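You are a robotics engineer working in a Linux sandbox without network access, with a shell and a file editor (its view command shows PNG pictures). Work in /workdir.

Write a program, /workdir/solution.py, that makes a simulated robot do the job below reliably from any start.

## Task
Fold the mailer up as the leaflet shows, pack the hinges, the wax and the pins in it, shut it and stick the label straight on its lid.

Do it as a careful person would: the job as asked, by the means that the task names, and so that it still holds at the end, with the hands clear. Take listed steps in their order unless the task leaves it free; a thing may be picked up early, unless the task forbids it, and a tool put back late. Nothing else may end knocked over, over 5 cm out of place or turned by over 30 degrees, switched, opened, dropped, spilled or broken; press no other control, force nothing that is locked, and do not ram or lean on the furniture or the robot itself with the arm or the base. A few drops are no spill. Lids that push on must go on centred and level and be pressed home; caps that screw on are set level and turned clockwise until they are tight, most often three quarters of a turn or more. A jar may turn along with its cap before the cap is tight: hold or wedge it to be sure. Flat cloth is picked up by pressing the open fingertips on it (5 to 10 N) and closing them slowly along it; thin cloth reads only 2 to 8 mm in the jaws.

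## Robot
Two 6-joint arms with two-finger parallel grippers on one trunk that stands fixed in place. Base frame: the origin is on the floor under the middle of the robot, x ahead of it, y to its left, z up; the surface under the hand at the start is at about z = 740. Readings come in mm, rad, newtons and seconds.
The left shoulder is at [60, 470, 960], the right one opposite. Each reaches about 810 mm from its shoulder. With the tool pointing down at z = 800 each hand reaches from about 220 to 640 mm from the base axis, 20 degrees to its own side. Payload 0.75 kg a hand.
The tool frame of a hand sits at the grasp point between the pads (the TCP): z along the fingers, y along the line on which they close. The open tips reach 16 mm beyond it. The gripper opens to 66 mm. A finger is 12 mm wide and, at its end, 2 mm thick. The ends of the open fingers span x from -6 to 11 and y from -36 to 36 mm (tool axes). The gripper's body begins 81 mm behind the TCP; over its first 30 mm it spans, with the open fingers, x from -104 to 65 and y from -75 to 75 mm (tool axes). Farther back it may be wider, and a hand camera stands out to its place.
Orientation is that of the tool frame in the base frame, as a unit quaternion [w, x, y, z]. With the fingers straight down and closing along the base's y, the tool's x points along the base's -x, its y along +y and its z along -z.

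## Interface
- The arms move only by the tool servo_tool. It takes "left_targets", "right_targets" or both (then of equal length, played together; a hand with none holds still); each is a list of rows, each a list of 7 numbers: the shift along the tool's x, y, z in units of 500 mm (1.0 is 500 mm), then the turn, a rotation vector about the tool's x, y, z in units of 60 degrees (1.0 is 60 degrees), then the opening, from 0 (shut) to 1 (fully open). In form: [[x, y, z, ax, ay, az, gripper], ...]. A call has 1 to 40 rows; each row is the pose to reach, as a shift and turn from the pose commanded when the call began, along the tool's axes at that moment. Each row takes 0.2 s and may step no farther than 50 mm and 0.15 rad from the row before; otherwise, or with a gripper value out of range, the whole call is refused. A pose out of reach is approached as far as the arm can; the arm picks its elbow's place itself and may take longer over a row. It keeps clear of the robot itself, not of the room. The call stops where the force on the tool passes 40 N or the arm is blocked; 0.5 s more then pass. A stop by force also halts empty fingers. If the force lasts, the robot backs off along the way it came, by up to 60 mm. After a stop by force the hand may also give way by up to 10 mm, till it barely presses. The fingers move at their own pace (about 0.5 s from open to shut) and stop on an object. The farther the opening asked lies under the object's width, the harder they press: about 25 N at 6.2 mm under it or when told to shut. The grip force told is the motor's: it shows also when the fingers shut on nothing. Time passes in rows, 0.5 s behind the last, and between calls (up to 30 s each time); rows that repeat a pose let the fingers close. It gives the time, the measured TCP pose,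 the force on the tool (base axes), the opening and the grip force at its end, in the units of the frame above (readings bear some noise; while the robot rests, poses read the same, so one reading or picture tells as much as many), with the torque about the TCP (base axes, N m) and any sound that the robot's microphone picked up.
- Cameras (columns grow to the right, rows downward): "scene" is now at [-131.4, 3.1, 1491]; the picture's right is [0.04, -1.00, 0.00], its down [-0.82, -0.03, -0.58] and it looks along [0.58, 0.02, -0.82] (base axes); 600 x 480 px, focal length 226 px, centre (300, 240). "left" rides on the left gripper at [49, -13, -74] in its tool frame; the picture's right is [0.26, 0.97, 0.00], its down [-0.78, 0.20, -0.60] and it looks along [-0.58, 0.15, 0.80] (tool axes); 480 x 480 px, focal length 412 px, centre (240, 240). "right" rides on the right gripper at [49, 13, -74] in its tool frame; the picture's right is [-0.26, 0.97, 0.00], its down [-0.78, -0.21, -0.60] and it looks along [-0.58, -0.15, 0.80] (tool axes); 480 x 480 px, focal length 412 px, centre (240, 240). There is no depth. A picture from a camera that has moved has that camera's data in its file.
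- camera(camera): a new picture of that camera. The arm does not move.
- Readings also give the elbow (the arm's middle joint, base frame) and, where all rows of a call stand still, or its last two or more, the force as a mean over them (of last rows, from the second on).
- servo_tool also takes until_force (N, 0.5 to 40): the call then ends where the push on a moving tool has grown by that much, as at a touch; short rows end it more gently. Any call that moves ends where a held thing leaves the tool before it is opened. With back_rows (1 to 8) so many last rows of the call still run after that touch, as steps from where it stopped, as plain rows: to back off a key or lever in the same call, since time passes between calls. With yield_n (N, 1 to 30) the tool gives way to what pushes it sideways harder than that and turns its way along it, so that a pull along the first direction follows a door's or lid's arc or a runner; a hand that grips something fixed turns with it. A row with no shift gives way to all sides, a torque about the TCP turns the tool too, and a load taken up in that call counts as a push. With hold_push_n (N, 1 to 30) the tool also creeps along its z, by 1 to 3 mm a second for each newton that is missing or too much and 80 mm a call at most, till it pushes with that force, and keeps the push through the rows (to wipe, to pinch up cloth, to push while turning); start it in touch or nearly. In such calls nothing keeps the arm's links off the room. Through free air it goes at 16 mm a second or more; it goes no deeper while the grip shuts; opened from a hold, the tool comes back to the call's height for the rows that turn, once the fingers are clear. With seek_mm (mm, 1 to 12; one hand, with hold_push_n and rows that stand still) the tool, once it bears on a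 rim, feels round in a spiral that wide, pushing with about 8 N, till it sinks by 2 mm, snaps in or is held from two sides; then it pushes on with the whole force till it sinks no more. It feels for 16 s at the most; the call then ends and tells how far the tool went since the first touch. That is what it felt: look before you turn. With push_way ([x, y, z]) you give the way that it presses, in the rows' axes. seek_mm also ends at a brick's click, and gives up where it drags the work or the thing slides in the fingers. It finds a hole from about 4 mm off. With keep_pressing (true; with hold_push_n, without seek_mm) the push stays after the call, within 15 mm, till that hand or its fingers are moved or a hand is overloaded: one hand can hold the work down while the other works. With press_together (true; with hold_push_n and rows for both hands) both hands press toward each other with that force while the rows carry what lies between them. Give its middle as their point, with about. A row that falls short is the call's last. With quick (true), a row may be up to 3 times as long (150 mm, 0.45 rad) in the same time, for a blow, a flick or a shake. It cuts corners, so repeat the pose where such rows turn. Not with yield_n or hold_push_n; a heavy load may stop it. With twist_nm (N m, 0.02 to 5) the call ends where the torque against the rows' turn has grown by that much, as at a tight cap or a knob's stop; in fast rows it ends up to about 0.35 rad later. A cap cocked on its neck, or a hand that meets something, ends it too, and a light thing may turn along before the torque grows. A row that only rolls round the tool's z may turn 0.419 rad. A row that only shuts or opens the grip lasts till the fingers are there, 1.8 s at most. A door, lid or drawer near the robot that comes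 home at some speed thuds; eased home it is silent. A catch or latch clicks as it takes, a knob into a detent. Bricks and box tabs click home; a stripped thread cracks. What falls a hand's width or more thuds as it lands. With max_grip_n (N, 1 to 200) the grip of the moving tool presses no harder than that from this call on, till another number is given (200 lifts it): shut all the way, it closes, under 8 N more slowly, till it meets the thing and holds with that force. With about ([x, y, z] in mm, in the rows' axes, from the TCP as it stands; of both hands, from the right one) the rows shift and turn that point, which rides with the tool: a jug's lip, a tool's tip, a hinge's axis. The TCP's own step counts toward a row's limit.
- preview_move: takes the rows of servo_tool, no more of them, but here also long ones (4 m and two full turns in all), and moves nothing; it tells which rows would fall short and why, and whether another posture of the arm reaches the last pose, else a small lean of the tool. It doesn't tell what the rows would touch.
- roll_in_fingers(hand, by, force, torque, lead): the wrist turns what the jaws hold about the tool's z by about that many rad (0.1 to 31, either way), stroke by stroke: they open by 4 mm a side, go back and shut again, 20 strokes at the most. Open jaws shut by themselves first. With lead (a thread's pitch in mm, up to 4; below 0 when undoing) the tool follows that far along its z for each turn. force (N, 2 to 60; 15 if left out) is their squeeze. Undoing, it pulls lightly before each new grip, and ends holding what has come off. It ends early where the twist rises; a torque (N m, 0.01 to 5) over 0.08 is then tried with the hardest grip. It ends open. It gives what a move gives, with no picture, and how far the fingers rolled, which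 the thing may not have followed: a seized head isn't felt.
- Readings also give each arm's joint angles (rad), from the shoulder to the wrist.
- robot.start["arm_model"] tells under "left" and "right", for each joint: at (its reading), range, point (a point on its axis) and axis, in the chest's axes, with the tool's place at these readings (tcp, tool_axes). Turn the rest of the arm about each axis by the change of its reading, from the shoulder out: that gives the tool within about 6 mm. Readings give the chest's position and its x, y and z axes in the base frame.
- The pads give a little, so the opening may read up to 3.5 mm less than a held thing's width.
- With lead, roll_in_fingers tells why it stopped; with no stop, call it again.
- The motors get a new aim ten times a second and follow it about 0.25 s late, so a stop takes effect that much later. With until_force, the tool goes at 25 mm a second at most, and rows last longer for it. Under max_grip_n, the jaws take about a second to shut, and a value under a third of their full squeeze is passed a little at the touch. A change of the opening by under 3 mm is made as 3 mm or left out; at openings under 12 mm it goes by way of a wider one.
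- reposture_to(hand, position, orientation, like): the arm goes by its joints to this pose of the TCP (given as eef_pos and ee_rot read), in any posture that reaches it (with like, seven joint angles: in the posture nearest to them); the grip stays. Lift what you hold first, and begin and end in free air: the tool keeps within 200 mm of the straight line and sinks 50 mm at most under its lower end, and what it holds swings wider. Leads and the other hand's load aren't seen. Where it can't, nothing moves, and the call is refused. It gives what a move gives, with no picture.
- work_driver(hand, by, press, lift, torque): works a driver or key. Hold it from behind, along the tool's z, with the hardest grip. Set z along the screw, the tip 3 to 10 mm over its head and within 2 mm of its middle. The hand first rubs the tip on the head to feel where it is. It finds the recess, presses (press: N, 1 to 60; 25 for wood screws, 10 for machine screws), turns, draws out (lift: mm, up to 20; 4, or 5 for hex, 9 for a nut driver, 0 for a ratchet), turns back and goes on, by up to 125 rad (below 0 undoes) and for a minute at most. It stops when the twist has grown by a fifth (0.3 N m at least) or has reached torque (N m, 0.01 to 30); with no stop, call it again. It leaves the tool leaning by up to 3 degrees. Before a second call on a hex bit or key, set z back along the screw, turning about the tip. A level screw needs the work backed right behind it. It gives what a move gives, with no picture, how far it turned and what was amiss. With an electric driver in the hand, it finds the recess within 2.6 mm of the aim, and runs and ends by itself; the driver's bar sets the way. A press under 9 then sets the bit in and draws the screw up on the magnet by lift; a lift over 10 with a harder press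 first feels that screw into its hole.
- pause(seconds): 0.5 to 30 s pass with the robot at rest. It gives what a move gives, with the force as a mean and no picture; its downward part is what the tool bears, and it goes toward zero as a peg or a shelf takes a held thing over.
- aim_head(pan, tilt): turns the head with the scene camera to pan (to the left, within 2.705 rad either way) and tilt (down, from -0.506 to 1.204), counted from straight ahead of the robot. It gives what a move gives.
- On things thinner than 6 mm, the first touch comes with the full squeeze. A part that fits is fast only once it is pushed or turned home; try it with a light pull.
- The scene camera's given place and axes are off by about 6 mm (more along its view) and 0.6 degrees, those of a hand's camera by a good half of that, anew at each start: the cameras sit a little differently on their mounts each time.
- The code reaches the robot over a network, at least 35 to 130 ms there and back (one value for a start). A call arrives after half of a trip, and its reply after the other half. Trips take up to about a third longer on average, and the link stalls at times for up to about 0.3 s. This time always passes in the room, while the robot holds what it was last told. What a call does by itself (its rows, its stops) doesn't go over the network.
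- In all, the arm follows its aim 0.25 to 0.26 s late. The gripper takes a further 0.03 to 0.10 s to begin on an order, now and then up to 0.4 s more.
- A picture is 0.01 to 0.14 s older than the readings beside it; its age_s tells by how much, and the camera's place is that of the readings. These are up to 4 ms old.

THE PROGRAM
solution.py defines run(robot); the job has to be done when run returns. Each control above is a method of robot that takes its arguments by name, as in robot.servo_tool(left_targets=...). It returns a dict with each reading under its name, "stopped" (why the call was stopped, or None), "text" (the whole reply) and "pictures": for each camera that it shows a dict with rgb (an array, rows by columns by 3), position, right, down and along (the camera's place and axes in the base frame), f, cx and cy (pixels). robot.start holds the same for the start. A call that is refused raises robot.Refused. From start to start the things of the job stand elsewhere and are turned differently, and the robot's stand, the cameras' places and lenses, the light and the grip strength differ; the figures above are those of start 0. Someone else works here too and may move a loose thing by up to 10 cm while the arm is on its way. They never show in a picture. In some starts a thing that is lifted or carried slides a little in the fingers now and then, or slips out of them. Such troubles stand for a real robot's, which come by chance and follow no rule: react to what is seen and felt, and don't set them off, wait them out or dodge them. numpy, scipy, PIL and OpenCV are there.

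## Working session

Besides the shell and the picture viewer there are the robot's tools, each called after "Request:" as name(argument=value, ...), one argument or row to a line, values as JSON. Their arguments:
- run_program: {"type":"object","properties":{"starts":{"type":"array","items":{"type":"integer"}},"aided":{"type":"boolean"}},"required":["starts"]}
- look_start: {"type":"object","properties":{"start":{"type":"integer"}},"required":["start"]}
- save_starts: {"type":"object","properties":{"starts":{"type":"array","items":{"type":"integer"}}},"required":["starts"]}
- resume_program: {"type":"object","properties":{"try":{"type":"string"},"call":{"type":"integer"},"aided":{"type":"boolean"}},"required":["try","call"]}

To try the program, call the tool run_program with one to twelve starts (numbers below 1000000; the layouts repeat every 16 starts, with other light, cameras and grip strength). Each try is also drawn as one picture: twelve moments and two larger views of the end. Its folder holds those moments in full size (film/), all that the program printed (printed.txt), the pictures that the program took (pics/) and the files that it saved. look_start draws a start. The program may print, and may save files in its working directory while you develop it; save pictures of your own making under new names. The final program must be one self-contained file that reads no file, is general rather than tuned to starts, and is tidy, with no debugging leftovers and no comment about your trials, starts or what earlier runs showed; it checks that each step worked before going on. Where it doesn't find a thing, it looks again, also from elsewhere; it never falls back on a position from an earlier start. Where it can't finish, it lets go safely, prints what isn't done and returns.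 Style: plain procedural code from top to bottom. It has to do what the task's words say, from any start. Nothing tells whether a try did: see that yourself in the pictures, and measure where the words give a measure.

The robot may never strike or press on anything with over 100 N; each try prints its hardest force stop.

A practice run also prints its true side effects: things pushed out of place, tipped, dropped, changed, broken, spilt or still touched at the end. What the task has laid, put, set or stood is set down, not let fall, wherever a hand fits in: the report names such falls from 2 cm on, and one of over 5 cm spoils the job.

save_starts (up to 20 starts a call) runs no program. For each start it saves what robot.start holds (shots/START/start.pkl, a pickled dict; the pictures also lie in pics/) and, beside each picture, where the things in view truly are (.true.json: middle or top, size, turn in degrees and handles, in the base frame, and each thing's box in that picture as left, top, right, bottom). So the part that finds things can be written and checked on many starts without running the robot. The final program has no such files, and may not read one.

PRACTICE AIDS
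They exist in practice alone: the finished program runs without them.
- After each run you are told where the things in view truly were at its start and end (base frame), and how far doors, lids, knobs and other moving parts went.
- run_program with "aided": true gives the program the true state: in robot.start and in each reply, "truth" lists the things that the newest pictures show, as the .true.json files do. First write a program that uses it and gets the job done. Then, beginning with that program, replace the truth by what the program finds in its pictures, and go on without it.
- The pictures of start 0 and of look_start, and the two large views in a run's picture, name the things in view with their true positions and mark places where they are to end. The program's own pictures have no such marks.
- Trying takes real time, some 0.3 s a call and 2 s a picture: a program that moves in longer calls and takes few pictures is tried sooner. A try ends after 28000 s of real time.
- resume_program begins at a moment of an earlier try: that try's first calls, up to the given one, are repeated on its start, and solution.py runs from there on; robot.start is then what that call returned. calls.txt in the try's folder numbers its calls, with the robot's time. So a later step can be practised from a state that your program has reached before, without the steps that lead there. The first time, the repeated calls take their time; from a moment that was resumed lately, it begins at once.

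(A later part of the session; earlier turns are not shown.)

```bash
cd /workdir; cat dev/p4_see.py
```

```text
PRIOR = {h: np.r_[np.radians([1, 0.7, 0.7, 3, 2, 4]), 5, 5, 3, np.radians([0.5] * 3), 2.5, 2.5, 4, np.radians([0.35] * 3)] for h in HANDS}
PRIOR['scene'] = np.r_[7, 7, 7, np.radians([0.6] * 3)]


def camera_pose(view, cal):
    if view['name'] == 'scene':
        return view['given'][0] + cal[:3], expm(cal[3:]) @ view['given'][1]
    p, R = true_fk(view['name'], view['joints'], cal)
    offset, axes = S['mount'][view['name']]
    return p + R @ (offset + cal[12:15]), R @ expm(cal[15:]) @ axes


def look(name):
    pic = S['robot'].camera(camera=name)['pictures'][name]
    rgb = cv2.GaussianBlur(np.asarray(pic['rgb'], np.float32), (0, 0), 0.7) + 4
    return prepared(dict(name=name, rgb=rgb, f=pic['f'], centre=np.array([pic['cx'], pic['cy']]) - 0.5,
                         given=(np.array(pic['position']), pic_axes(pic)), joints=joints(name) if name in HANDS else None))


def prepared(view):
    """Adds the camera's real pose, and each pixel's lightness, redness, blueness and brownness, on a scale from the table's green to the card's brown."""
    name = view['name']
    view['eye'], view['axes'] = camera_pose(view, S['cal'][name])
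    view['light'], tint = view['rgb'].mean(2), np.log(view['rgb'][..., ::2] / view['rgb'][..., 1:2])
    above = from_above(view, tint)[(np.abs(MAP_X - 480) < 200) & (np.abs(MAP_Y - 130) < 560) & (from_above(view, view['light']) > 70)]
    green = above[(above[:, 0] < -0.06) & (above[:, 1] < 0.12)]
    if len(green) > 150:
        S['green'][name] = np.median(green, 0)
    warmth = (above - S['green'][name]) @ [1, -1]
    if (warmth > 0.27).sum() > 1200 and len(S['warmth'][name]) < 7:
        S['warmth'][name].append(np.median(warmth[warmth > 0.27]))
    view['red'], view['blue'] = np.moveaxis(tint - S['green'][name], -1, 0) * 0.53 / np.median(S['warmth'][name] or [0.53])
    view['brown'] = 2 * view['red'] - view['blue']
    return view


def project(view, points):
    x = (points - view['eye']) @ view['axes']
    return x[..., :2] / np.maximum(x[..., 2:], 10) * view['f'] + view['centre']


def sample(image, pixels, outside=np.nan):
    return map_coordinates(image, [pixels[..., 1], pixels[..., 0]], order=1, cval=outside)


def seen_from(view, box):
    """The same view with its camera given in the mailer's own frame."""
    M = rot_z(box['yaw'])
    return dict(view, eye=M.T @ (view['eye'] - [box['x'], box['y'], 0]), axes=M.T @ view['axes'])


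def card_mask(view, box):
    mask = np.zeros(view['red'].shape, np.uint8)
    for panel, shape in SHAPES.items():
        R, p = placed(panel, box)
        for w in (-1.5, 0, 1.5):
            corners = project(view, np.c_[shape, np.full(len(shape), w)] @ R.T + p)
            cv2.fillPoly(mask, [np.round(np.clip(corners, -3000, 3000) * 16).astype(np.int32)], 1, shift=4)
    return mask


def silhouette(view, box):
    """Rim points that should stand out against the table: their numbers, the face that each is on, and the way out in the picture."""
    P, T, N = rims(box)
    x = project(view, P)
    t = project(view, P + T) - x
    n = t[:, ::-1] * [-1, 1] / (np.linalg.norm(t, axis=1, keepdims=True) + 1e-9)
    index, n = np.tile(np.arange(len(P)), 2), np.vstack([n, -n])
    face = 1.5 * np.sign(((project(view, P + N) - x)[index] * n).sum(1))[:, None]
    x = project(view, P[index] + face * N[index])
    mask = card_mask(view, box).astype(np.float32)
    free = sum(sample(mask, x + d * n, 1) for d in (2, 4)) < 0.1
    return index[free], face[free], n[free]


def find_edges(view, x, n, reach):
    """Along each way out, the place within reach where the brown card ends; and whether there is one, and light enough to tell."""
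    steps = np.arange(-reach - 4, reach + 4.1, 0.5)
    line = x[:, None] + n[:, None] * steps[:, None]
    brown, light = sample(view['brown'], line), sample(view['light'], line)
    inside, outside, lit = brown[:, :-16], brown[:, 16:], np.minimum(light[:, :-16], light[:, 16:]) > 50
    likely = (inside - outside > 0.33) & (inside > 0.55) & (inside < 1.65) & (outside < 0.62) & lit
    drop = np.where(likely, brown[:, 6:-10] - brown[:, 10:-6], 0)
    return x + n * steps[8 + drop.argmax(1)][:, None], drop.max(1) > 0.12, lit.any(1)


def fit_view(view, box, reaches, loose=()):
    """Moves the camera round the mailer, and turns the loose panels, till the outline lies on the picture's edges."""
    near, shape = seen_from(view, box), at_origin(box)
    for reach in reaches:
        index, face, n = silhouette(near, shape)
        P, _, N = rims(shape)
        target, found, lit = find_edges(near, project(near, P[index] + face * N[index]), n, reach)
        if found.sum() < 30:
            return None

        def changed(a):
            return (dict(near, eye=near['eye'] + a[:3], axes=expm(a[3:6] / 300) @ near['axes']),
                    dict(shape, **{panel: shape[panel] + da for panel, da in zip(loose, a[6:])}))

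        def misses(a):
            moved, bent = changed(a)
            points, _, normals = rims(bent) if loose else (P, None, N)
            return np.r_[((project(moved, points[index] + face * normals[index]) - target) * n).sum(1)[found], a[:6] * 0.02, a[6:] * 0.2]

        fit = least_squares(misses, np.zeros(6 + len(loose)), loss='cauchy', f_scale=max(reach / 5, 0.7), max_nfev=12)
        near, shape = changed(fit.x)
    good = (np.abs(fit.fun[:found.sum()]) < 1.5).sum()
    spread = np.linalg.inv(fit.jac.T @ fit.jac + 1e-6 * np.eye(len(fit.x)))
    return dict(name=view['name'], joints=view['joints'], given=view['given'], eye=near['eye'], axes=near['axes'], good=good, share=good / lit.sum(),
                weight=np.linalg.cholesky(np.linalg.inv(spread[:6, :6])).T / 5, angles={k: (shape[k], spread[6 + i, 6 + i] ** 0.5) for i, k in enumerate(loose)})


def disagreement(fit, cal, pose):
    eye, axes = camera_pose(fit, cal)
    M = rot_z(pose[2])
    return fit['weight'] @ np.r_[M.T @ (eye - [pose[0], pose[1], 0]) - fit['eye'], logm(M.T @ axes @ fit['axes'].T) * 300]


def adjust(learn):
    """Finds the mailer's place from the views of it; with learn, also the errors of arms and cameras from all views so far."""
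    places, names = S['places'] if learn else S['places'][-1:], list(PRIOR) if learn else []
    cuts = np.cumsum([len(PRIOR[name]) for name in names], dtype=int)

    def unpack(x):
        *errors, poses = np.split(x, cuts)
        return dict(S['cal'], **{name: e * PRIOR[name] for name, e in zip(names, errors)}), poses.reshape(-1, 3) / [1, 1, 100], errors

    def misses(x):
        cal, poses, errors = unpack(x)
        return np.concatenate([disagreement(fit, cal[fit['name']], pose) for place, pose in zip(places, poses) for fit in place['fits']] + errors)

    start = np.concatenate([S['cal'][name] / PRIOR[name] for name in names] + [place['pose'] * [1, 1, 100] for place in places])
    result = least_squares(misses, start, loss='soft_l1', max_nfev=15)
    S['cal'], poses, _ = unpack(result.x)
    for place, pose in zip(places, poses):
        place['pose'] = pose
    S['box'].update(x=poses[-1][0], y=poses[-1][1], yaw=poses[-1][2])
    return np.sqrt(np.mean(result.fun ** 2))


def new_place():
    S['places'] = [place for place in S['places'] if place['fits']] + [dict(pose=np.array([S['box'][k] for k in ('x', 'y', 'yaw')]), fits=[])]


CELL = 4.0
MAP_X, MAP_Y = np.meshgrid(np.arange(0, 1000, CELL), np.arange(-640, 840, CELL), indexing='ij')


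def cells(points):
    """Column and row in the map of the table for points of the room."""
    return (np.asarray(points)[..., 1::-1] - [MAP_Y[0, 0], MAP_X[0, 0]]) / CELL


def from_above(view, image, height=0.0):
    pixels = project(view, np.dstack([MAP_X, MAP_Y, np.full(MAP_X.shape, TABLE + height)])).astype(np.float32)
    return cv2.remap(image, pixels[..., 0], pixels[..., 1], cv2.INTER_LINEAR)


def table_and_card(view):
    """Maps of where the bare table and where brown card are seen."""
    red, blue, light = (from_above(view, image) for image in (view['red'], view['blue'], view['light']))
    return (np.abs(red) < 0.1) & (np.abs(blue) < 0.12) & (light > 50), (red > 0.18) & (red < 0.55) & (blue < -0.04) & (blue > -0.4) & (light > 50)


def disk(radius):
    return cv2.getStructuringElement(cv2.MORPH_ELLIPSE, (2 * radius + 1, 2 * radius + 1))


def footprint(points):
    """The map of the cells that lie within the outline of some points."""
    return cv2.fillConvexPoly(np.zeros(MAP_X.shape, np.uint8), cv2.convexHull(np.round(cells(points)).astype(np.int32)), 1)


def map_things(view):
    """Maps the table top, and how high the things round the mailer stand: small boxes, the dark label feeder, tall things."""
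    table, card = table_and_card(view)
    _, blobs, stats, _ = cv2.connectedComponentsWithStats(cv2.morphologyEx(table.astype(np.uint8), cv2.MORPH_OPEN, disk(3)))
    green = np.isin(blobs, 1 + np.flatnonzero(stats[1:, 4] * CELL ** 2 > 60000))
    S['table'] = footprint(np.c_[MAP_X[green], MAP_Y[green]])
    small = sum((footprint(item_corners(*item)) for item in S['items'].values() if not in_mailer(item)), 0 * S['table'])
    known = (cv2.dilate(shadow(view, S['box']), disk(3)) > 0) | (cv2.dilate(small, disk(7)) > 0) | (card & (MAP_X < 720))
    things = ~table & ~known & (cv2.erode(S['table'], disk(4)) > 0) & (np.abs(MAP_Y) < 720)
    count, blobs, stats, _ = cv2.connectedComponentsWithStats(cv2.morphologyEx(things.astype(np.uint8), cv2.MORPH_OPEN, disk(2)))
    light, heights = from_above(view, view['light']), np.zeros(count, np.float32)
    for k in range(1, count):
        area, dark = stats[k, 4] * CELL ** 2, np.mean(light[blobs == k] < 0.8 * np.median(light[table]))
        heights[k] = 0 if area < 900 else 76 if area > 12000 and dark > 0.4 else 300 if MAP_X[blobs == k].max() > 760 else 26
    S['heights'] = cv2.dilate(np.maximum(heights[blobs], 26 * small.astype(np.float32)), disk(2))
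    S['bulk'] = np.maximum(S['heights'], cv2.dilate(S['heights'] * (S['heights'] > 40), disk(5)))
    S['free'] = cv2.morphologyEx(table.astype(np.uint8), cv2.MORPH_CLOSE, disk(2)) * (S['heights'] == 0)


def shadow(view, box):
    """The map of the table that the mailer hides from the camera."""
    mask, eye = np.zeros(MAP_X.shape, np.uint8), view['eye']
    for panel, shape in SHAPES.items():
        R, p = placed(panel, box)
        rays = np.c_[shape, np.zeros(len(shape))] @ R.T + p - eye
        cv2.fillPoly(mask, [np.round(cells(eye + rays * (TABLE - eye[2]) / np.minimum(rays[:, 2:], -30)) * 16).astype(np.int32)], 1, shift=4)
    return mask


def spot_mailer(view, turns, within=130):
    """The place and turn, among those given, at which the mailer's outline covers most card and least table."""
    table, card = table_and_card(view)
    picture, best = card.astype(np.float32) - table, (-np.inf,)
    for yaw in turns:
        box = dict(S['box'], yaw=yaw)
        stamp = shadow(view, box).astype(np.float32)
        stamp = 2 * stamp - cv2.dilate(stamp, np.ones((9, 9)))
        x, y, w, h = cv2.boundingRect((stamp != 0).astype(np.uint8))
        scores = cv2.matchTemplate(picture, stamp[y:y + h, x:x + w], cv2.TM_CCORR)
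        row, column = (np.indices(scores.shape) - [[[y]], [[x]]]) * CELL
        k = np.unravel_index(np.where(np.hypot(row, column) < within, scores, -np.inf).argmax(), scores.shape)
        best = max(best, (scores[k] / np.abs(stamp).sum(), box['x'] + row[k], box['y'] + column[k], yaw))
    return best


ITEMS = {'wax': (85, 36, 20), 'hinges': (88, 44, 26), 'pins': (60, 40, 24)}


def item_corners(place, size):
    """The corners of a small box that stands at (x, y, yaw, height of its foot)."""
    return np.array([(a, b, c) for c in (1, 0) for a in (-0.5, 0.5) for b in (-0.5, 0.5)]) * size @ rot_z(place[2]).T + [place[0], place[1], TABLE + place[3]]


def in_box_frame(points):
    M, origin = placed('floor')
    return (points - origin) @ M


def in_mailer(item):
    return S['box']['outer+'] > 60 and (np.abs(in_box_frame(item_corners(*item).mean(0))[:2]) < [92, 54]).all()


def item_tint(view, name):
    """Above 0 where a pixel has the colour of the orange, the blue or the green box."""
    red, blue = view['red'], view['blue']
    return {'wax': red - blue - 0.8, 'hinges': blue - red - 0.55, 'pins': 3 * np.minimum(-red, -blue) - 0.25}[name] * (view['light'] > 28)


def item_mask(view, name, reach=22):
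    """What lies within the largest group of patches of a small box's colour; its white band and print split the colour up."""
    colour = cv2.morphologyEx((item_tint(view, name) > 0).astype(np.uint8), cv2.MORPH_OPEN, disk(2))
    groups = cv2.connectedComponents(cv2.dilate(colour, disk(reach)))[1] * colour
    if not groups.any():
        return colour
    pixels = np.argwhere(groups == np.bincount(groups[groups > 0]).argmax())[:, ::-1]
    return cv2.fillConvexPoly(0 * colour, cv2.convexHull(pixels.astype(np.int32)), 1)


def item_in(view, name):
    """A small box as a picture from above shows it, lying flat or on its side, and how many pixels its outline misses by."""
    pixels = np.argwhere(item_mask(view, name))[:, ::-1]
    if len(pixels) < 1000:
        return None, np.inf
    ways, (length, width, height) = rot_z(np.arange(0, 6.28, 0.15))[:, :2, 0], ITEMS[name]
    extent, ray = (pixels @ ways.T).max(0) + 0.5, view['axes'] @ [*(pixels.mean(0) - view['centre']) / view['f'], 1]
    x, y, _ = view['eye'] + ray * (TABLE + height - view['eye'][2]) / ray[2]
    foot = 3.0 * in_mailer(((x, y, 0, 0), ITEMS[name]))
    fits = [(least_squares(lambda a: (project(view, item_corners((*a, foot), size)) @ ways.T).max(0) - extent, [x, y, yaw], x_scale=[1, 1, 0.03], loss='soft_l1'), size)
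            for size in ((length, width, height), (length, height, width)) for yaw in (0, 1, 2)]
    fit, size = min(fits, key=lambda option: option[0].cost * (1 if option[1][2] == height else 2))
    return (np.r_[fit.x, foot], size), np.abs(fit.fun).mean()


def item_spots(view, name):
    """The places on the table where the scene camera shows most of a small box's colour."""
    score = cv2.GaussianBlur(from_above(view, np.clip(item_tint(view, name) + 0.05, 0, 0.3) * (view['light'] > 28), 15), (0, 0), 5)
    score, spots = score * S['table'] * (S['heights'] < 40) * (MAP_X < 740) * (MAP_Y > -120), []
    for _ in range(2):
        spots.append(np.array([MAP_X.flat[score.argmax()], MAP_Y.flat[score.argmax()]]))
        score = score * (np.hypot(MAP_X - spots[-1][0], MAP_Y - spots[-1][1]) > 120)
    return spots
```

```bash
cd /workdir; cat dev/p7_look.py dev/p9_pack.py dev/p99_run.py
```

```text
def viewpoints(h, targets, distances, lowest):
    """Reachable poses of a hand, clear of everything, from which its camera looks at one of the targets; with their joint angles."""
    draw, (offset, axes) = S['dice'].uniform, S['mount'][h]
    R = np.array([lean(draw(-180, 180), draw(48, 90), draw(-180, 180)) for _ in range(2500)])
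    along = R @ axes[:, 2]
    p = np.array(targets)[S['dice'].integers(len(targets), size=len(R))] - along * draw(*distances, (len(R), 1)) - R @ offset
    body = p[:, None] + np.vstack([BODY, TIP]) @ R.swapaxes(1, 2)
    clear = cKDTree(rims(S['box'])[0]).query(body)[0].min(1) > 70
    good = clear & (along[:, 2] < -np.sin(np.radians(lowest))) & (strain(h, p[:, None], R[:, None]) < 0.75) & (body[..., 2].min(1) > TABLE + 95) & (p[:, 1] * SIDE[h] > -170)
    return p[good], R[good], ik(h, p[good], R[good])


def look_from(h, p, R):
    travel(h, at(p, R, np.zeros(3), 1))
    return look(h)


def look_down(h, target, distance):
    """A picture of a point from as nearly straight above as the hand can get."""
    offset, axes = S['mount'][h]
    ways = [(frame(lean(azimuth, elevation, 0)[:, 2], rot_z(np.radians(spin))[:, 0]) @ axes.T, (90 - elevation) / 40)
            for spin in range(0, 360, 20) for azimuth, elevation in [(0, 90)] + [(a, e) for e in (78, 66, 54) for a in range(0, 360, 45)]]
    R = np.array([R for R, _ in ways])
    p = target - distance * R @ axes[:, 2] - R @ offset
    near = cKDTree(rims(S['box'])[0]).query(p[:, None] + np.vstack([BODY, TIP + [0, 35, 0], TIP - [0, 35, 0]]) @ R.swapaxes(1, 2))[0].min(1) < 40
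    strains = strain(h, p[:, None], R[:, None]) + 9 * near
    k = np.argmin(np.where(strains < 0.95, np.maximum(strains, 0.5) + [price for _, price in ways] + 0.05 * np.abs(ik(h, p, R) - S['aim'][h]).max(1), 99 + strains))
    return look_from(h, p[k], R[k]) if strains[k] < 0.95 else look(h)


def find_in_scene(turns, within):
    """With both hands out of the way, finds the mailer roughly in the scene camera's picture and maps what stands round it."""
    for h in HANDS:
        park(h)
    view, box = look('scene'), S['box']
    _, box['x'], box['y'], box['yaw'] = spot_mailer(view, box['yaw'] + np.radians(np.arange(-turns, turns + 1, 4)), within)
    new_place()
    add_fit(fit_view(view, box, (4, 3, 2)), 30, 0.3)
    map_things(view)
    return view


def add_fit(fit, count, share):
    """Corrects the mailer's place by a fitted view, if enough of the outline was found in it."""
    if fit is None or fit['good'] < count or fit['share'] < share:
        return False
    S['places'][-1]['fits'].append(fit)
    adjust(False)
    return True


def blank_views(h):
    return viewpoints(h, [spot('floor', u, v) for u in (-60, 0, 60) for v in (-20, 50, 120)], (230, 300), 48)


def calibrate(h, count=14):
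    """Looks at the flat blank from many postures, and learns from that where the hand and its camera really are."""
    for _ in range(3):
        find_in_scene(180, 400)
        cal, (p, R, q) = dict(S['cal']), blank_views(h)
        if len(p) < count:
            break
        weighted, chosen, known = q * [2, 2, 2, 1.2, 1.5, 0.6], [int(np.argmin(R[:, 2] @ S['mount'][h][1][:, 2]))], 0
        while len(chosen) < count:
            chosen.append(int(np.linalg.norm(weighted[:, None] - weighted[chosen], axis=-1).min(1).argmax()))
        k = chosen[0]
        while chosen:
            k = min(chosen, key=lambda i: np.abs(q[i] - q[k]).max())
            chosen.remove(k)
            view = look_from(h, p[k], R[k])
            box = S['box'] if known > 2 else dict(S['box'], **dict(zip(('x', 'y', 'yaw'), spot_mailer(view, S['box']['yaw'] + np.radians(np.arange(-12, 13, 3)))[1:])))
            fit = fit_view(view, box, (25, 15, 8, 4, 3, 3))
            if fit and fit['good'] > 55 and fit['share'] > 0.55:
                S['places'][-1]['fits'].append(fit)
                known += 1
                if known in (1, 2, 4, 7):
                    adjust(True)
        misfit, place = adjust(True), S['places'][-1]
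        before = here()[0]
        find_in_scene(180, 400)
        if known > count / 2 and misfit < 1 and np.linalg.norm((here()[0] - before)[:2]) < 10 and abs(wrap(here()[0, 2] - before[2])) < 0.05:
            S['trained'].append(h)
            return
        place['fits'], S['cal'] = [], cal
    raise Failed('the %s hand cannot get a good look at the mailer' % h)


def locate(h=None):
    """Finds the mailer's place and the angles of its panels by a hand's camera from two sides; where that fails, it searches more widely."""
    box = S['box']
    for search in range(4):
        if search:
            find_in_scene(40 if search < 2 else 180, 250)
        choices = {hand: viewpoints(hand, [spot('floor', 0, 15)], (290, 400), 52) for hand in S['trained']}
        if h is None or search or len(choices[h][0]) < 40:
            h = max(choices, key=lambda hand: len(choices[hand][0]))
        park(other(h))
        p, R, q = choices[h]
        cost, views = np.abs(q - S['aim'][h]).max(1), []
        for _ in range(min(2, len(p))):
            views.append(look_from(h, p[cost.argmin()], R[cost.argmin()]))
            cost -= np.linalg.norm((p + R @ S['mount'][h][0] - views[-1]['eye'])[:, :2], axis=1) / 60
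        if views and measure(views):
            return
    raise Failed('the mailer cannot be seen well enough')


def measure(views):
    box = S['box']
    _, box['x'], box['y'], box['yaw'] = max(spot_mailer(view, box['yaw'] + np.radians(np.arange(-24, 25, 3))) for view in views)
    sync()
    new_place()
    return sum([add_fit(fit_view(view, box, (14, 8, 4, 3, 3)), 40, 0.35) for view in views]) > 0


SLOTS = {'wax': 0, 'hinges': -45, 'pins': 46}


def item_searches(name):
    """Where to look for a small box: where it was last, where the scene camera shows its colour, in the mailer, then all over."""
    if name in S['items']:
        yield S['items'][name][0][:2]
    for h in HANDS:
        park(h)
    yield from item_spots(look('scene'), name)
    yield here()[0, :2]
    yield from (np.array([x, y]) for y in (430, 580, 280, 130) for x in (320, 450, 580))


def find_item(name):
    """Finds a small box by the left hand's camera from straight above it."""
    park('right')
    for target in item_searches(name):
        for _ in range(3):
            item, miss = item_in(look_down('left', np.r_[target, TABLE + 20], 260), name)
            if item is None:
                break
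            if miss < 3.2 and np.linalg.norm(item[0][:2] - target) < 45:
                S['items'][name] = item
                return item
            target = item[0][:2]
    raise Failed('the %s cannot be found' % name)


def grasp_at(place, size, R):
    """The fingertips round a small box, with the tool turned by R in the box's own frame."""
    return at([*place[:2], TABLE + place[3] + size[2] - 12], rot_z(place[2]) @ R, grip=(size[1] + 18) / 66)


def ease(*points):
    return max(strain('left', np.array([p, p + 70 * UP]), np.array([R, R]), heights=False) for p, R, *_ in points)


def low_over(size):
    """A rule for travel that carries a small box no higher than the things on the way ask for."""
    heights, points = S['heights'].copy(), rims(S['box'])[0]
    column, row = np.round(cells(points)).astype(int).T
    np.maximum.at(heights, (row, column), points[:, 2] - TABLE)
    heights = cv2.dilate(np.maximum(heights, 26), disk(10))
    parts = np.vstack([BODY, [(x, y, 30 + size[2] - 26) for x in (-40, 0, 40) for y in (-20, 20)]])
    return lambda p, R: (TABLE + 16 + height_at(p + parts @ R.T, heights) - (p + parts @ R.T)[:, 2]).max()


def shift_item(name, item, grasp, target):
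    """Takes a small box from one way point to another. Where it has been moved or is lost on the way, the hand just rises."""
    h, size = 'left', item[1]
    travel(h, shifted(grasp, 45 * UP))
    settle(h)
    view, top = look(h), item_corners(*item)[:4]
    inside = project(view, np.vstack([top.mean(0), 0.6 * top.mean(0) + 0.4 * top]))
    if np.nanmean(sample(item_mask(view, name, 50).astype(np.float32), inside)) < 0.7:
        return
    move(h, grasp, step=10)
    settle(h)
    if abs(jaws(h, 0, 12) - size[1]) < 6:
        target = with_grip(target, 0)
        travel(h, shifted(target, 62 * UP), lift=low_over(size))
        for height in (28, 0):
            settle(h)
            if S['reply'][h + '_gripper_width'] > size[1] - 8:
                move(h, shifted(target, height * UP), step=7)
        S['items'][name] = np.r_[where(h)[:2], item[0][2] + np.arctan2(*(target[1] @ grasp[1].T)[1::-1, 0]), 0], size
    jaws(h, size[1] + 5)
    move(h, at(where(h) + 75 * UP, aimed(h)[1]), step=10)


def set_aside(name, item):
    """Sets a small box down on a free spot at the left, if there is one."""
    for h in HANDS:
        park(h)
    map_things(look('scene'))
    reach, (place, size) = np.hypot(MAP_X - 60, MAP_Y - 470), item
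    free = (cv2.erode(S['free'] * S['table'], disk(15)) > 0) & (reach > 270) & (reach < 520) & (MAP_Y > 480)
    if free.any():
        k = np.where(free, np.minimum(MAP_Y, 640) - 0.4 * np.abs(MAP_X - 400), -np.inf).argmax()
        turns = [(rot_z(half) @ turn([0, 1, 0], pitch) @ DOWN, abs(pitch) / 100) for half in (0, np.pi) for pitch in (0, -15, 15, -30, 30)]
        R, _ = min(turns, key=lambda option: max(ease(grasp_at(place, size, option[0])), 0.5) + option[1])
        targets = [(grasp_at((MAP_X.flat[k], MAP_Y.flat[k], yaw, 0), size, R), abs(np.sin(yaw)) / 2) for yaw in np.radians(range(0, 360, 15))]
        target, _ = min(targets, key=lambda option: max(ease(option[0]), 0.6) + option[1] + 9 * (ease(option[0]) > 0.95))
        if ease(grasp_at(place, size, R), target) < 1:
            shift_item(name, item, grasp_at(place, size, R), target)


def clear_table():
    """Sets the small boxes that lie near the blank farther left, so that it has room to turn."""
    for name in ITEMS:
        find_item(name)
    for name in sorted(ITEMS, key=lambda name: -S['items'][name][0][1]):
        for _ in range(3):
            if S['items'][name][0][1] < 470:
                set_aside(name, S['items'][name])
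                find_item(name)


def slot_ways(name, size):
    """A small box in the jaws, set down across the mailer's floor."""
    return [[at([SLOTS[name], 2, size[2] - 10], lean(-90, elevation, roll), grip=0)] for elevation, roll in ((90, 0), (80, 0), (70, 0), (70, 180))]


def pack_job():
    return [[sum(ways, []) for ways in zip(*[slot_ways(name, ITEMS[name]) for name in SLOTS])], 'left']


def packed(name):
    corners = in_box_frame(item_corners(*S['items'][name]))
    return abs(corners[:, 0].mean() - SLOTS[name]) < 10 and np.abs(corners[:, 1]).max() < 55


def pack(name):
    """Puts a small box into its slot, and looks whether it lies there."""
    for tries in range(6):
        place, size = item = find_item(name)
        if packed(name):
            return
        if tries:
            locate('left')
        bring([pack_job()], [wing_job('-'), wing_job('+'), tuck_job(), shut_job(), label_job()])
        pairs = [(grasp_at(place, size, rot_z(half) @ way[0][1]), room(way)[0]) for way in slot_ways(name, size) for half in (-np.pi / 2, np.pi / 2)]
        try:
            grasp, target = min(pairs, key=lambda pair: ease(*pair))
            park('right')
            shift_item(name, item, grasp, target) if ease(grasp) < 1 else set_aside(name, item)
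        except (Bumped, S['robot'].Refused):
            back_out()
    raise Failed('the %s could not be packed' % name)


def run(robot):
    begin(robot)
    S['box'] = dict({panel: 0.0 for panel in PANELS}, x=420.0, y=100.0, yaw=0.0)
    try:
        calibrate('left')
        clear_table()
        if len(blank_views('right')[0]) < 100:
            locate()
            bring([middle_job()], [[pinch_ways(flap)] for flap in ('tuck', 'front')])
        calibrate('right')
        find_label()
        locate()
        lift_flaps('tuck', 'front')
        work('the back wall does not stand', lambda: under(70, 'back'), fold_back)
        work('the front wall does not stand', lambda: under(70, 'front'), fold_front)
        lift_flaps('inner-', 'inner+')
        work('an ear does not stay in', lambda: under(65, 'back ear-', 'front ear-', 'back ear+', 'front ear+'), fold_ear, 10)
        work('the walls lean out', lambda: under(81, 'front', 'back'), square_up, 2, needed=False)
        work('a side wall does not lock', unrolled, roll_side, 7)
        for name in SLOTS:
            pack(name)
        locate()
        work('a wing of the lid does not stay in', lambda: under(79, 'wing-', 'wing+'), fold_wing, 6)
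        work('the tuck flap does not stay bent', lambda: under(48, 'tuck'), fold_tuck)
        work('the lid does not stay shut', lambda: under(78, 'lid'), tuck_in)
        press_lid()
        locate()
        stick_label()
        print('Done: the mailer is folded, packed, shut and labelled.')
    except (Failed, Bumped, robot.Refused) as reason:
        print('Not done, from this step on:', reason)
    back_out()
```

```bash
cd /workdir; cat dev/p91_label.py dev/dbg.py dev/sim.py dev/j2.py dev/lg.sh
```

```text
LABEL = np.array([(-45, -35, 0), (45, -35, 0), (45, 35, 0), (-45, 35, 0)], float)
LABEL_SPOT = np.array([20, 1.75, 56.5])


def snap(view, image, corners, spread, reaches):
    """Shifts and turns the corners of a convex thing till its outline lies where the image falls off. Also gives the share of the outline found."""
    middle, x = corners.mean(0), np.zeros(6)

    def moved(x):
        return middle + (corners - middle) @ expm(x[3:] * np.radians(spread[3:])).T + x[:3] * spread[:3]

    for reach in reaches:
        ends = cv2.convexHull(project(view, moved(x)).astype(np.float32), returnPoints=False).ravel()
        a, b, t = np.repeat(ends, 16), np.repeat(np.roll(ends, -1), 16), np.tile(np.linspace(0.08, 0.92, 16), len(ends))[:, None]

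        def outline(x):
            pixels = project(view, moved(x))
            return pixels[a] + t * (pixels[b] - pixels[a]), pixels[b] - pixels[a]

        points, along = outline(x)
        n, steps = along[:, ::-1] * [1, -1] / np.linalg.norm(along, axis=1, keepdims=True), np.arange(-reach - 1.5, reach + 1.6, 0.5)
        line = sample(image, points[:, None] + n[:, None] * steps[:, None])
        drop = np.nan_to_num(line[:, :-6] - line[:, 6:])
        target, found = points + n * steps[3 + drop.argmax(1)][:, None], drop.max(1) > 0.15
        fit = least_squares(lambda x: np.r_[((outline(x)[0] - target) * n).sum(1)[found], x], x, loss='cauchy', f_scale=max(reach / 5, 0.7), max_nfev=20)
        x = fit.x
    return moved(x), (np.abs(fit.fun[:-6]) < 1.5).sum() / len(a)


def whiteness(view, radius=9):
    """How light the darkest colour is, with print closed over."""
    return cv2.morphologyEx(np.log(view['rgb'].min(2)), cv2.MORPH_CLOSE, disk(radius))


def peel_way(azimuth, roll, corner, first, last):
    """The jaws take a free corner of the label and turn it back over the feeder's edge, since it only peels at a wide angle."""
    stages = [(a, a, 7 + a / 50) for a in np.linspace(first, last, 7)] + [(last, 116, 15), (last, 116, 24), (70, 105, 60), (55, 95, 100)]
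    way = [at([corner, -11 - radius * np.cos(np.radians(a)), 72 + radius * np.sin(np.radians(a))], lean(azimuth, 0, roll, -tilt), grip=0) for tilt, a, radius in stages]
    return [backed(way[0], 35)] + way


def lay_way(azimuth, roll, corner):
    """The label in the jaws slopes down to its far edge, and lies flat once the fingertips are near the lid."""
    return [at(LABEL_SPOT + [corner, -18, lift], lean(azimuth, 0, roll, -22), grip=0) for lift in (52, 8)]


def label_grips():
    """The ways in which the right hand can peel the label off the feeder, with their prices."""
    grips, bulk, S['bulk'] = {}, S['bulk'], 0 * S['bulk']
    for azimuth in range(-150, -29, 15):
        for roll in ROLLS:
            for corner in (-35, 35):
                for first, last in ((28, 110), (42, 110), (28, 97), (42, 97)):
                    way, grip = peel_way(azimuth, roll, corner, first, last), (azimuth, roll, corner)
                    worst = strain_at('right', way, S['label'][None])[0]
                    if worst < 0.95 and (azimuth + 90) * corner > -1200:
                        grips[grip] = min(grips.get(grip, (9,)), (max(worst, 0.5) + (110 - last) / 25 + first / 200 + abs(azimuth + 90) / 300, first, last))
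    S['bulk'] = bulk
    best = min(grips.values(), default=(0,))[0]
    return {grip: price for grip, price in grips.items() if price[0] < best + 0.45}


def rub_ways():
    """The shut fingertips on the label: first on its middle, then at its corners."""
    poses = [(azimuth, elevation, roll) for azimuth in (90, 110, 70, 130, 50) for elevation in (62, 74) for roll in ROLLS]
    return [sum(hold_ways([(*LABEL_SPOT[:2] + place, azimuth, elevation, [roll]) for place in [(0, 12), *LABEL[:, :2]]], 0, 56), []) for azimuth, elevation, roll in poses]


def lid_holds():
    return hold_ways([(-62, -15, azimuth, elevation, ROLLS) for azimuth in (-90, -115, -140) for elevation in (58, 70)], 0, 56)


def label_job():
    return [[lay_way(*grip) for grip in S['label_grips']], rub_ways(), 'right']


def white_patch(view, height, near, within):
    """The place and the turn (give or take a half turn) of the label-sized white patch that lies at a height near a point."""
    white = from_above(view, whiteness(view, 1 if view['name'] == 'scene' else 9), height)
    white = np.where(np.hypot(MAP_X - near[0], MAP_Y - near[1]) < within, white, 0)
    count, blobs, stats, middles = cv2.connectedComponentsWithStats(cv2.morphologyEx((white > white.max() - 0.25).astype(np.uint8), cv2.MORPH_OPEN, disk(1)))
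    for k in sorted(range(1, count), key=lambda k: abs(stats[k, 4] * CELL ** 2 - 6300)):
        (x, y), (a, b), angle = cv2.minAreaRect(np.c_[MAP_X[blobs == k], MAP_Y[blobs == k]].astype(np.float32))
        if 65 < max(a, b) < 115 and 45 < min(a, b) < 90:
            return np.array([x, y, np.radians(angle + 90 * (a < b))])


def find_label():
    """Where the label lies on its feeder; the dark feeder tells which edge is the free one."""
    for h in HANDS:
        park(h)
    rough = white_patch(look('scene'), 75, (420, -260), 230)
    for target in ([] if rough is None else [rough[:2]] * 2) + [(x, y) for y in (-230, -330) for x in (420, 320, 520)]:
        view = look_down('right', np.r_[target, TABLE + 75], 230)
        place = white_patch(view, 75, target, 130)
        if place is not None:
            sides = [np.nanmean(sample(view['light'], project(view, np.array([(u, v, 75) for u in (-30, 0, 30)]) @ rot_z(place[2]).T + [*place[:2], TABLE]))) for v in (-50, 50)]
            corners = LABEL @ rot_z(place[2] + np.pi * (sides[0] < sides[1])).T + [*place[:2], TABLE + 75]
            corners, share = snap(view, whiteness(view), corners, np.array([20, 20, 3, 0.5, 0.5, 15]), (14, 7, 3))
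            along = corners[1] + corners[2] - corners[0] - corners[3]
            if share > 0.5:
                S['label'] = np.r_[corners.mean(0)[:2], np.arctan2(along[1], along[0])]
                S['label_grips'] = label_grips()
                return
    raise Failed('the label cannot be found on its feeder')


def peel_label(grip):
    h, (_, first, last) = 'right', S['label_grips'][grip]
    points = room(peel_way(*grip, first, last), dict(zip(('x', 'y', 'yaw'), S['label'])))
    travel(h, with_grip(points[0], first * 0.7))
    settle(h)
    move(h, with_grip(points[1], first * 0.7), step=6)
    settle(h)
    jaws(h, 0)
    move(h, *points[2:], step=5)


def refit(view):
    """Corrects the mailer's place from one close view."""
    new_place()
    add_fit(fit_view(view, S['box'], (8, 4, 3)), 30, 0.3)


def label_on_lid(lift=0.0):
    M, origin = placed('floor')
    return origin + (LABEL + LABEL_SPOT + lift * UP) @ M.T


def label_error(corners):
    """How far a flat label's middle is from its spot on the lid, and by what angle it is askew."""
    M, origin = placed('floor')
    along = M.T @ (corners[1] + corners[2] - corners[0] - corners[3])
    return (corners.mean(0) - origin - M @ LABEL_SPOT) * [1, 1, 0], np.degrees(np.arctan2(along[1], along[0]))


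def lay_label(grip):
    """The right hand lays the label on the lid and steers it straight under the left hand's camera; the left fingertips then tack it."""
    h, g, (azimuth, roll, corner) = 'right', 'left', grip
    above, down = room(lay_way(*grip))
    travel(h, shifted(above, 30 * UP), above)
    settle(h)
    look_down(g, room([at(LABEL_SPOT + [0, 20, 5], DOWN, np.zeros(3))])[0][0], 240)
    held = (LABEL - [corner, -18, 0]) @ lean(azimuth, 0, roll) + TIP
    for k in range(9):
        view, (p, R) = look(g), true_fk(h, joints(h))
        refit(view)
        corners, share = snap(view, whiteness(view), p + held @ R.T, np.array([6, 6, 3, 8, 8, 10]), (30, 16, 8, 4, 3))
        if share < 0.4:
            return False
        held, tip = (corners - p) @ R, where(h)
        flat = tip + (corners - tip) @ expm(np.cross(unit(np.cross(corners[1] - corners[0], corners[3] - corners[0])), UP)).T
        off, skew = label_error(flat)
        if k > 1 and np.linalg.norm(off) < 4 and abs(skew) < 0.7:
            break
        straight, middle, (p, R) = turn(UP, -skew), flat.mean(0), aimed(h)
        goal = middle - off + straight @ (tip - middle)
        goal[2] = (down[0] + down[1] @ TIP)[2]
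        move(h, *[at(goal + lift * UP, straight @ R) for lift in ((30, 0) if k == 0 else (0,))], step=4)
        settle(h)
        if k == 0:
            held = (label_on_lid(4) - aimed(h)[0]) @ aimed(h)[1]
    press_on(g, room(min(rub_ways(), key=lambda way: strain_at(g, way, here())[0]))[0], 10)
    jaws(h, 8)
    p, R = aimed(h)
    move(h, at(p - 45 * R[:, 2], R, np.zeros(3)), step=5)
    lift_off(g)
    park(h)
    return True


def press_label():
    """Presses the label on with the fingertips, spot by spot from the middle outward; strokes would drag the light box along."""
    h, way, holder = choose([rub_ways(), lid_holds()])
    (M, origin), (_, R, _, _, tip) = placed('floor'), room(way)[0]

    def over(u, v, lift=0, force=0):
        return at(origin + M @ (LABEL_SPOT + [u, v, lift]), R, tip, 0, -force * UP)

    press_on(other(h), room(holder)[0])
    travel(h, over(0, 0, 10))
    settle(h)
    for u in sorted(np.linspace(-39, 39, 9), key=abs):
        move(h, over(u, -31, 9), step=15)
        settle(h)
        dabs = [over(u, v, lift, force) for v in np.linspace(-33, 29, 9) for lift, force in ((8, 0), (0, 4), (0, 7), (0, 7), (8, 0))]
        move(h, *dabs[:-1], step=12)
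        move(h, over(u, 31, 10))
    lift_off(h)
    lift_off(other(h))
    park(other(h))


def label_seen():
    """How far the label on the lid is off its spot and askew, or None if it isn't there."""
    view = look_down('left', label_on_lid().mean(0), 260)
    refit(view)
    corners, share = snap(view, whiteness(view), label_on_lid(-1), np.array([15, 15, 1.5, 1, 1, 10]), (30, 16, 8, 4, 3))
    return label_error(corners) if share > 0.5 else None


def stick_label():
    for _ in range(4):
        try:
            find_label()
            bring([label_job()])
            grip = min(S['label_grips'], key=lambda grip: S['label_grips'][grip][0] + max(strain_at('right', lay_way(*grip), here())[0], 0.5) ** 3)
            peel_label(grip)
            lay_label(grip)
        except (Bumped, S['robot'].Refused):
            back_out()
        park('right')
        if label_seen() is not None:
            press_label()
            return
    raise Failed('the label could not be laid on the lid')


import pickle, time, traceback
np.set_printoptions(precision=1, suppress=True, linewidth=250)
NAMES = {'front wall': 'front', 'back wall': 'back', 'lid': 'lid', 'tuck flap': 'tuck'}
for a_, b_ in (('left ', '-'), ('right ', '+')):
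    NAMES.update({a_ + k: v + b_ for k, v in {'front ear': 'front ear', 'back ear': 'back ear', 'outer wall': 'outer', 'wall top': 'top', 'inner wall': 'inner', 'lid wing': 'wing'}.items()})
D = dict(depth=0, t0=time.time(), peek=True, sync=True, nv=0)
def log(*a):
    with open('log.txt', 'a') as f: print('%4d' % getattr(S.get('robot'), 'n', 0), ' ' * D['depth'], *a, file=f)
def note(reply):
    S.setdefault('T', {}).update({t['name']: t for t in reply.get('truth', [])})
    if reply.get('truth'):
        S['fresh'] = {t['name'] for t in reply['truth']}; S.setdefault('age', {}).update({t['name']: getattr(S.get('robot'), 'n', 0) for t in reply['truth']})
def true_box():
    T = S.get('T', {}); box = dict(S['box'], **{k: T['mailer ' + n]['now'] for n, k in NAMES.items() if 'mailer ' + n in T})
    m, age = T.get('mailer'), S.get('age', {})
    if m and min(age.get('mailer %s wall top' % k, 0) for k in ('left', 'right')) > age.get('mailer', 0) and box['outer-'] > 80 and box['outer+'] > 80:
        a, b = (np.array(T['mailer %s wall top' % k]['centre'][:2]) for k in ('left', 'right'))
        m = dict(centre=(a + b) / 2, yaw=np.degrees(np.arctan2(*(b - a)[::-1])), tilt=0)
    if m: box.update(x=m['centre'][0], y=m['centre'][1], yaw=np.radians(m['yaw']), tilt=m['tilt'])
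    return box
def fresh(k, within=6):
    return any(v == k and S['robot'].n - S.get('age', {}).get('mailer ' + n, -99) <= within for n, v in NAMES.items())
def sync():
    if D['sync']: S['box'].update({k: v for k, v in true_box().items() if k in PANELS and fresh(k)})
def truth(cam='scene'):
    S['robot'].camera(camera=cam)
SHORT = lambda k: k.replace('front ', 'f').replace('back ', 'b').replace('outer', 'o').replace('inner', 'i').replace('top', 't').replace('wing', 'w').replace('ear', 'e')
def state(b=None):
    t = b is None; b = b or true_box()
    return '(%.0f %.0f %.0f%s) ' % (b['x'], b['y'], np.degrees(wrap(b['yaw'])), ' t%d' % b['tilt'] if b.get('tilt') else '') + ' '.join('%s%s%.0f' % (SHORT(k), ':' if not t or fresh(k) else '?', b[k]) for k in PANELS if abs(b[k]) > 3.5 and not (k[-1] in '+-' and k[:4] != 'wing' and b['outer' + k[-1]] > 85 and b['inner' + k[-1]] > 84 and k[:5] != 'inner'))
def brief(h, tag='', pt=TIP):
    p, R = aimed(h); M = rot_z(S['box']['yaw'])
    log(tag, h[0], 'e', np.round(M.T @ (where(h, pt) - p - R @ pt)).astype(int), 'F', np.round(M.T @ np.array(S['reply'][h + '_force'])).astype(int), 'g', round(S['reply'][h + '_gripper_width']), round(S['reply'][h + '_gripper_force']), state())
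class Counted:
    def __init__(self, robot, n): self.robot, self.n, self.start, self.Refused = robot, n, robot.start, robot.Refused
    def __getattr__(self, name):
        def call(**k):
            try: r = getattr(self.robot, name)(**k)
            except self.Refused as e: log('REFUSED', e); raise
            self.n += 1
            note(r)
            if name == 'camera': D['raw'] = r['pictures'][k['camera']]['rgb']
            snd = [x for x in r['text'].split('\n') if 'sound' in x or 'click' in x or 'heard' in x or 'short by' in x]
            if snd or r.get('stopped'): log('!', r.get('stopped'), str(snd)[:160])
            return r
        return call
def mark(name):
    pickle.dump((S['robot'].n, {k: v for k, v in S.items() if k not in ('robot', 'reply', 'heights', 'bulk', 'table', 'free')}, {k: S[k].astype(np.int16) for k in ('heights', 'bulk', 'table', 'free') if k in S}), __import__('gzip').open('mark_%d.pkl' % S['robot'].n, 'wb'))
def restore(robot, run, n):
    import glob, gzip
    folder = glob.glob('/workdir/runs/%s*' % run)[0]
    k = max(k for k in (int(f.split('_')[-1][:-4]) for f in glob.glob(folder + '/mark_*.pkl')) if k <= n)
    _, s, m = pickle.load(gzip.open(folder + '/mark_%d.pkl' % k, 'rb'))
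    S.update(s, robot=Counted(robot, n), reply=getattr(robot, 'start', None)); S.update({k: v.astype(np.float32 if k in ('heights', 'bulk') else np.uint8) for k, v in m.items()})
    S.setdefault('bent', {h: np.zeros(6) for h in HANDS})
    if k < n:
        S['box'].update(pickle.load(open(folder + '/views_%04d.pkl' % n, 'rb'))['got'])
        for h in HANDS if S['reply'] else (): take_stock(h)
def shot(h, name, box=None):
    v = look(h); im = np.ascontiguousarray(np.asarray(v['raw'], np.uint8)[..., ::-1])
    for k, sh in SHAPES.items():
        R, p = placed(k, box); P = np.c_[sh, np.zeros(len(sh))] @ R.T + p
        for a, b in zip(P, np.roll(P, -1, 0)):
            L = np.linspace(a, b, 12); L = L[(L - v['eye']) @ v['axes'][:, 2] > 15]
            if len(L) > 1: cv2.polylines(im, [np.round(project(v, L).clip(-3000, 3000) * 16).astype(np.int32)], False, (0, 0, 255), 1, cv2.LINE_AA, 4)
    for g in HANDS:
        for s in (-1, 1): cv2.circle(im, tuple(np.round(project(v, where(g, TIP + [0, s * S['reply'][g + '_gripper_width'] / 2, 0])).clip(-3000, 3000)).astype(int).tolist()), 3, (255, 255, 0), 1)
    cv2.putText(im, name, (5, 20), 0, 0.6, (255, 0, 0), 2); cv2.imwrite('shot_%04d.png' % S['robot'].n, im)
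    return v
def lab():
    L = S['T'].get('label'); b = true_box()
    return L and ('label' + '?' * ('label' not in S['fresh']), rot_z(-b['yaw']) @ (np.array(L['centre']) - [b['x'], b['y'], TABLE]), round(wrap(L['yaw'] - np.degrees(b['yaw']), 360)), L['tilt'])
def hook(name, before=None, after=None, nest=True):
    f = globals()[name]
    def g(*a, **k):
        if before: before(*a, **k)
        D['depth'] += nest
        try: r = f(*a, **k)
        except (Failed, Bumped) as e: log('X', name, e); raise
        finally: D['depth'] -= nest
        if after: after(r, *a, **k)
        return r
    globals()[name] = g
def _step(name):
    def before(*a, **k): mark(name); log(name.upper(), *[x for x in a if isinstance(x, (str, list))], 't=%d' % (time.time() - D['t0']))
    hook(name, before)
for n_ in 'calibrate clear_table pinch_up fold_back fold_front fold_ear square_up roll_side pack fold_wing fold_tuck tuck_in press_lid stick_label press_label back_out'.split(): _step(n_)
def _look(view, name): view['raw'] = D.get('raw')
hook('look', after=_look)
def _premeasure(views): D['prior'] = dict(S['box'])
def _measured(ok, views):
    b, box = true_box(), S['box']; D['nv'] += 1
    keep = [dict({k: v[k] for k in ('name', 'f', 'centre', 'given', 'joints', 'eye', 'axes')}, jpg=cv2.imencode('.jpg', np.asarray(v['raw'], np.uint8), [cv2.IMWRITE_JPEG_QUALITY, 95])[1]) for v in views]
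    pickle.dump(dict(views=keep, prior=D['prior'], true=b, fresh=[k for k in PANELS if fresh(k)], cal=S['cal'], mount=S['mount'], items=S['items'], got=dict(box)), open('views_%04d.pkl' % S['robot'].n, 'wb'))
    off = ' '.join('%s%+.0f' % (SHORT(k), box[k] - b[k]) for k in PANELS if fresh(k) and abs(box[k] - b[k]) > 5)
    log('seen' if ok else 'UNSEEN', views[0]['name'][0], np.array([box['x'] - b['x'], box['y'] - b['y'], np.degrees(wrap(box['yaw'] - b['yaw']))]), [round(float(f['share']), 1) for f in S['places'][-1]['fits']], state() if S.get('T') else state(box), off and '| ' + off)
hook('measure', _premeasure, _measured)
hook('route', after=lambda r, *a: log('route', len(r), r[-1] * [1, 1, 57.3]))
def _plan(r, path, f):
    n = len(next(iter(r[2].values()))); log('slide', r[1], r[0], *[h[0] for h in r[2]], '%d/%d' % (n, len(path)), path[n - 1] * [1, 1, 57.3])
hook('plan_slide', after=_plan)
hook('drag', after=lambda r, ways: log('  end', *[x for h in ways for x in (np.round(where(h, ways[h][0][4]) - aimed(h)[0] - aimed(h)[1] @ ways[h][0][4]), np.round(S['push'][h]), np.round(S['reply'][h + '_force']))]))
hook('choose', after=lambda r, job: log('by', r[0], '%.2f' % job_strain(job, here())[0]))
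hook('adjust', after=lambda r, learn: D.update(misfit=r) if learn else None)
hook('calibrate', after=lambda r, h: log('cal %.2f' % D['misfit'], [sum(f['name'] == h for f in p['fits']) for p in S['places']], np.degrees(S['cal'][h][:6]), S['cal'][h][6:9], S['cal'][h][12:15]), nest=False)
def _item(r, name):
    t = S['T'].get(name); log('item', name, r[0][:2], r[1][2], t and (r[0][:2] - t['centre'][:2], round(wrap(np.degrees(r[0][2]) - t['yaw'], 180)), t['foot_top_z'], t['tilt']), in_box_frame(item_corners(*r)).mean(0)[:2] if in_mailer(r) else '')
hook('find_item', after=_item)
hook('item_in', after=lambda r, view, name: r[1] > 2.5 and log('item?', name, round(r[1], 1)))
hook('shift_item', lambda name, item, grasp, target: log('shift', name, '%.2f %.2f' % (ease(grasp), ease(target)), target[0]))
hook('jaws', after=lambda r, h, w, *a: w == 0 and log('grip', h[0], r, S['reply'][h + '_gripper_force']))
def _stroke(r, h, points, *a):
    if D['peek'] and S.get('T'): truth()
    brief(h, 'stroke %.0fN' % np.linalg.norm(S['push'][h]), points[-1][4])
hook('stroke', after=_stroke)
def _label(r):
    L = S['T'].get('label'); log('label', S['label'] * [1, 1, 57.3], L and (S['label'][:2] - L['centre'][:2], round(wrap(np.degrees(S['label'][2]) - L['yaw'], 360), 1)), len(S['label_grips']))
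hook('find_label', after=_label)
hook('peel_label', lambda grip: log('peel', grip, S['label_grips'][grip]))
hook('label_error', after=lambda r, c: log('label off', rot_z(-S['box']['yaw']) @ r[0], round(r[1], 1), lab()))
hook('snap', after=lambda r, *a: r[1] < 0.6 and log('snap share', r[1]))
_run, _begin = run, begin
def begin(robot):
    _begin(robot); note(robot.start)
def run(robot):
    try: _run(Counted(robot, 0))
    except Exception: log(traceback.format_exc()); raise
    log('END t=%d' % (time.time() - D['t0']), state() if S.get('T') else '', lab() if S.get('T') else '')
import sys, time, pickle, json, glob
src = ''.join(open(f).read() for f in sorted(glob.glob('/workdir/dev/p[0-9]*_*.py'), key=lambda f: f.split('/')[-1].replace('_', '0 ') ))
off = open('/workdir/dev/off.py').read().replace("exec(open('/workdir/solution.py').read())", '')
exec(src); exec(off)
np.set_printoptions(precision=0, suppress=True)
real_map, real_look = map_things, look
for n in map(int, sys.argv[1:] or range(16)):
    t0 = time.time(); map_things, look = real_map, real_look
    fake_heights(n); T = S['T']; H = S['heights']
    S['heights'] = H * ((H > 40) | (MAP_Y > 470)); S['bulk'] = np.maximum(S['heights'], cv2.dilate(S['heights'] * (S['heights'] > 40), disk(5)))
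    out = []; S['trained'] = ['left']
    def nop(*a, **k): return True
    for f in 'park look map_things locate move travel settle wait press_on lift_off stroke follow together find_item peel_label lay_label back_out'.split(): globals()[f] = nop
    S['reply'] = dict(S['reply'], left_gripper_force=9, right_gripper_force=9)
    def jaws(*a): S['clicks'] += 2; return 0
    if 'rc' not in globals(): rc, rp = choose, plan_slide
    def choose(job):
        r = rc(job); out.append('%s%s%.0f' % (sys._getframe(1 + (sys._getframe(1).f_code.co_name == 'take_up')).f_code.co_name.replace('fold_', '')[:3], r[0][0].upper(), 10 * job_strain(job, here())[0])); return r
    def plan_slide(path, f):
        r = rp(path, f); n = len(next(iter(r[2].values()))); out.append('%s%s(%.0f,%.0f,%.0f)' % (r[1][0], '>' if n == len(path) else '~', *(path[n - 1] * [1, 1, 57.3]))); return r
    try:
        nv = len(blank_views('right')[0]); out.append('v%d/%d' % (len(blank_views('left')[0]), nv))
        if nv < 100: bring([middle_job()], [[pinch_ways(flap)] for flap in ('tuck', 'front')]); out.append('v%d' % len(blank_views('right')[0]))
        S['trained'].append('right'); S['label'] = np.r_[T['label']['centre'][:2], np.radians(T['label']['yaw'])]; S['label_grips'] = label_grips()
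        lift_flaps('tuck', 'front')
        fold_back(0); S['box'].update({'tuck': 20., 'back ear-': -18., 'back ear+': -18.}); fold_front(0); lift_flaps('inner-', 'inner+')
        work('ear', lambda: under(65, 'back ear-', 'front ear-', 'back ear+', 'front ear+'), fold_ear, 10)
        square_up(0); work('roll', unrolled, roll_side, 7)
        bring([pack_job()], [wing_job('-'), wing_job('+'), tuck_job(), shut_job(), label_job()]); out.append('pack')
        work('wing', lambda: under(79, 'wing-', 'wing+'), fold_wing, 6)
        fold_tuck(0); tuck_in(0); press_lid(); out.append('lab%.0f' % (10 * job_strain(label_job(), here())[0])); choose([rub_ways(), lid_holds()])
    except Failed as e: out.append('FAILED %s' % e)
    print(n, '%.0fs' % (time.time() - t0), sum('(' in o for o in out), ' '.join(out), flush=True)
exec(open('/workdir/dev/off.py').read())
from scipy.optimize import nnls
fake_heights(7); S['box'].update(front=22., back=84., lid=-30., tuck=20.)
def parts(pt):
    p, R, g = pt[:3]; w = 33 * (g or 0); B = BODY
    tips = np.array([(x, s * (w + 2), 16) for x in (-6, 11) for s in (-1, 1)])
    return [p + X @ R.T for X in (np.vstack([tips, B[-4:]]), np.vstack([B[:8], B[-4:]]), np.vstack([B[8:12], B[:8] * [1, .3, 1]]), np.vstack([B[12:18], B[:8] * [1, .3, 1]]), np.array([(x, y, z) for x in (-30, 30) for y in (-30, 30) for z in (-100, -220)]))]
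def dist(A, B):
    M = np.vstack([np.c_[A.T, -B.T], 1e3 * np.r_[np.ones(len(A)), np.zeros(len(B))], 1e3 * np.r_[np.zeros(len(A)), np.ones(len(B))]])
    return nnls(M, [0, 0, 0, 1e3, 1e3], maxiter=2000)[1]
def apart(a, b): return min(dist(A, B) for A in parts(a) for B in parts(b))
for job in front_job():
    print([[round(min(apart(pt, hold[0]) for pt in way[-3:])) for hold in job[1]] for way in job[0]])
job = back_job()
print([[(round(min(apart(pt, hold[0]) for pt in way)), round(apart(way[-1], hold[1]))) for hold in job[1]] for way in job[0]])
# lg.sh run from [n]
awk -v a=${2:-0} '$1+0>=a || $1 !~ /^[0-9]+$/' /workdir/runs/$1/log.txt | grep -v -e '  item ' -e ' X ' -e 'BACK_OUT' | sed 's/the force on the tool passed its limit at//; s/(the readings are from after the stop); the commanded pose is now the measured one//; s/stopped in //; s/  */ /g' | cut -c1-${4:-150} | head -${3:-200}
```

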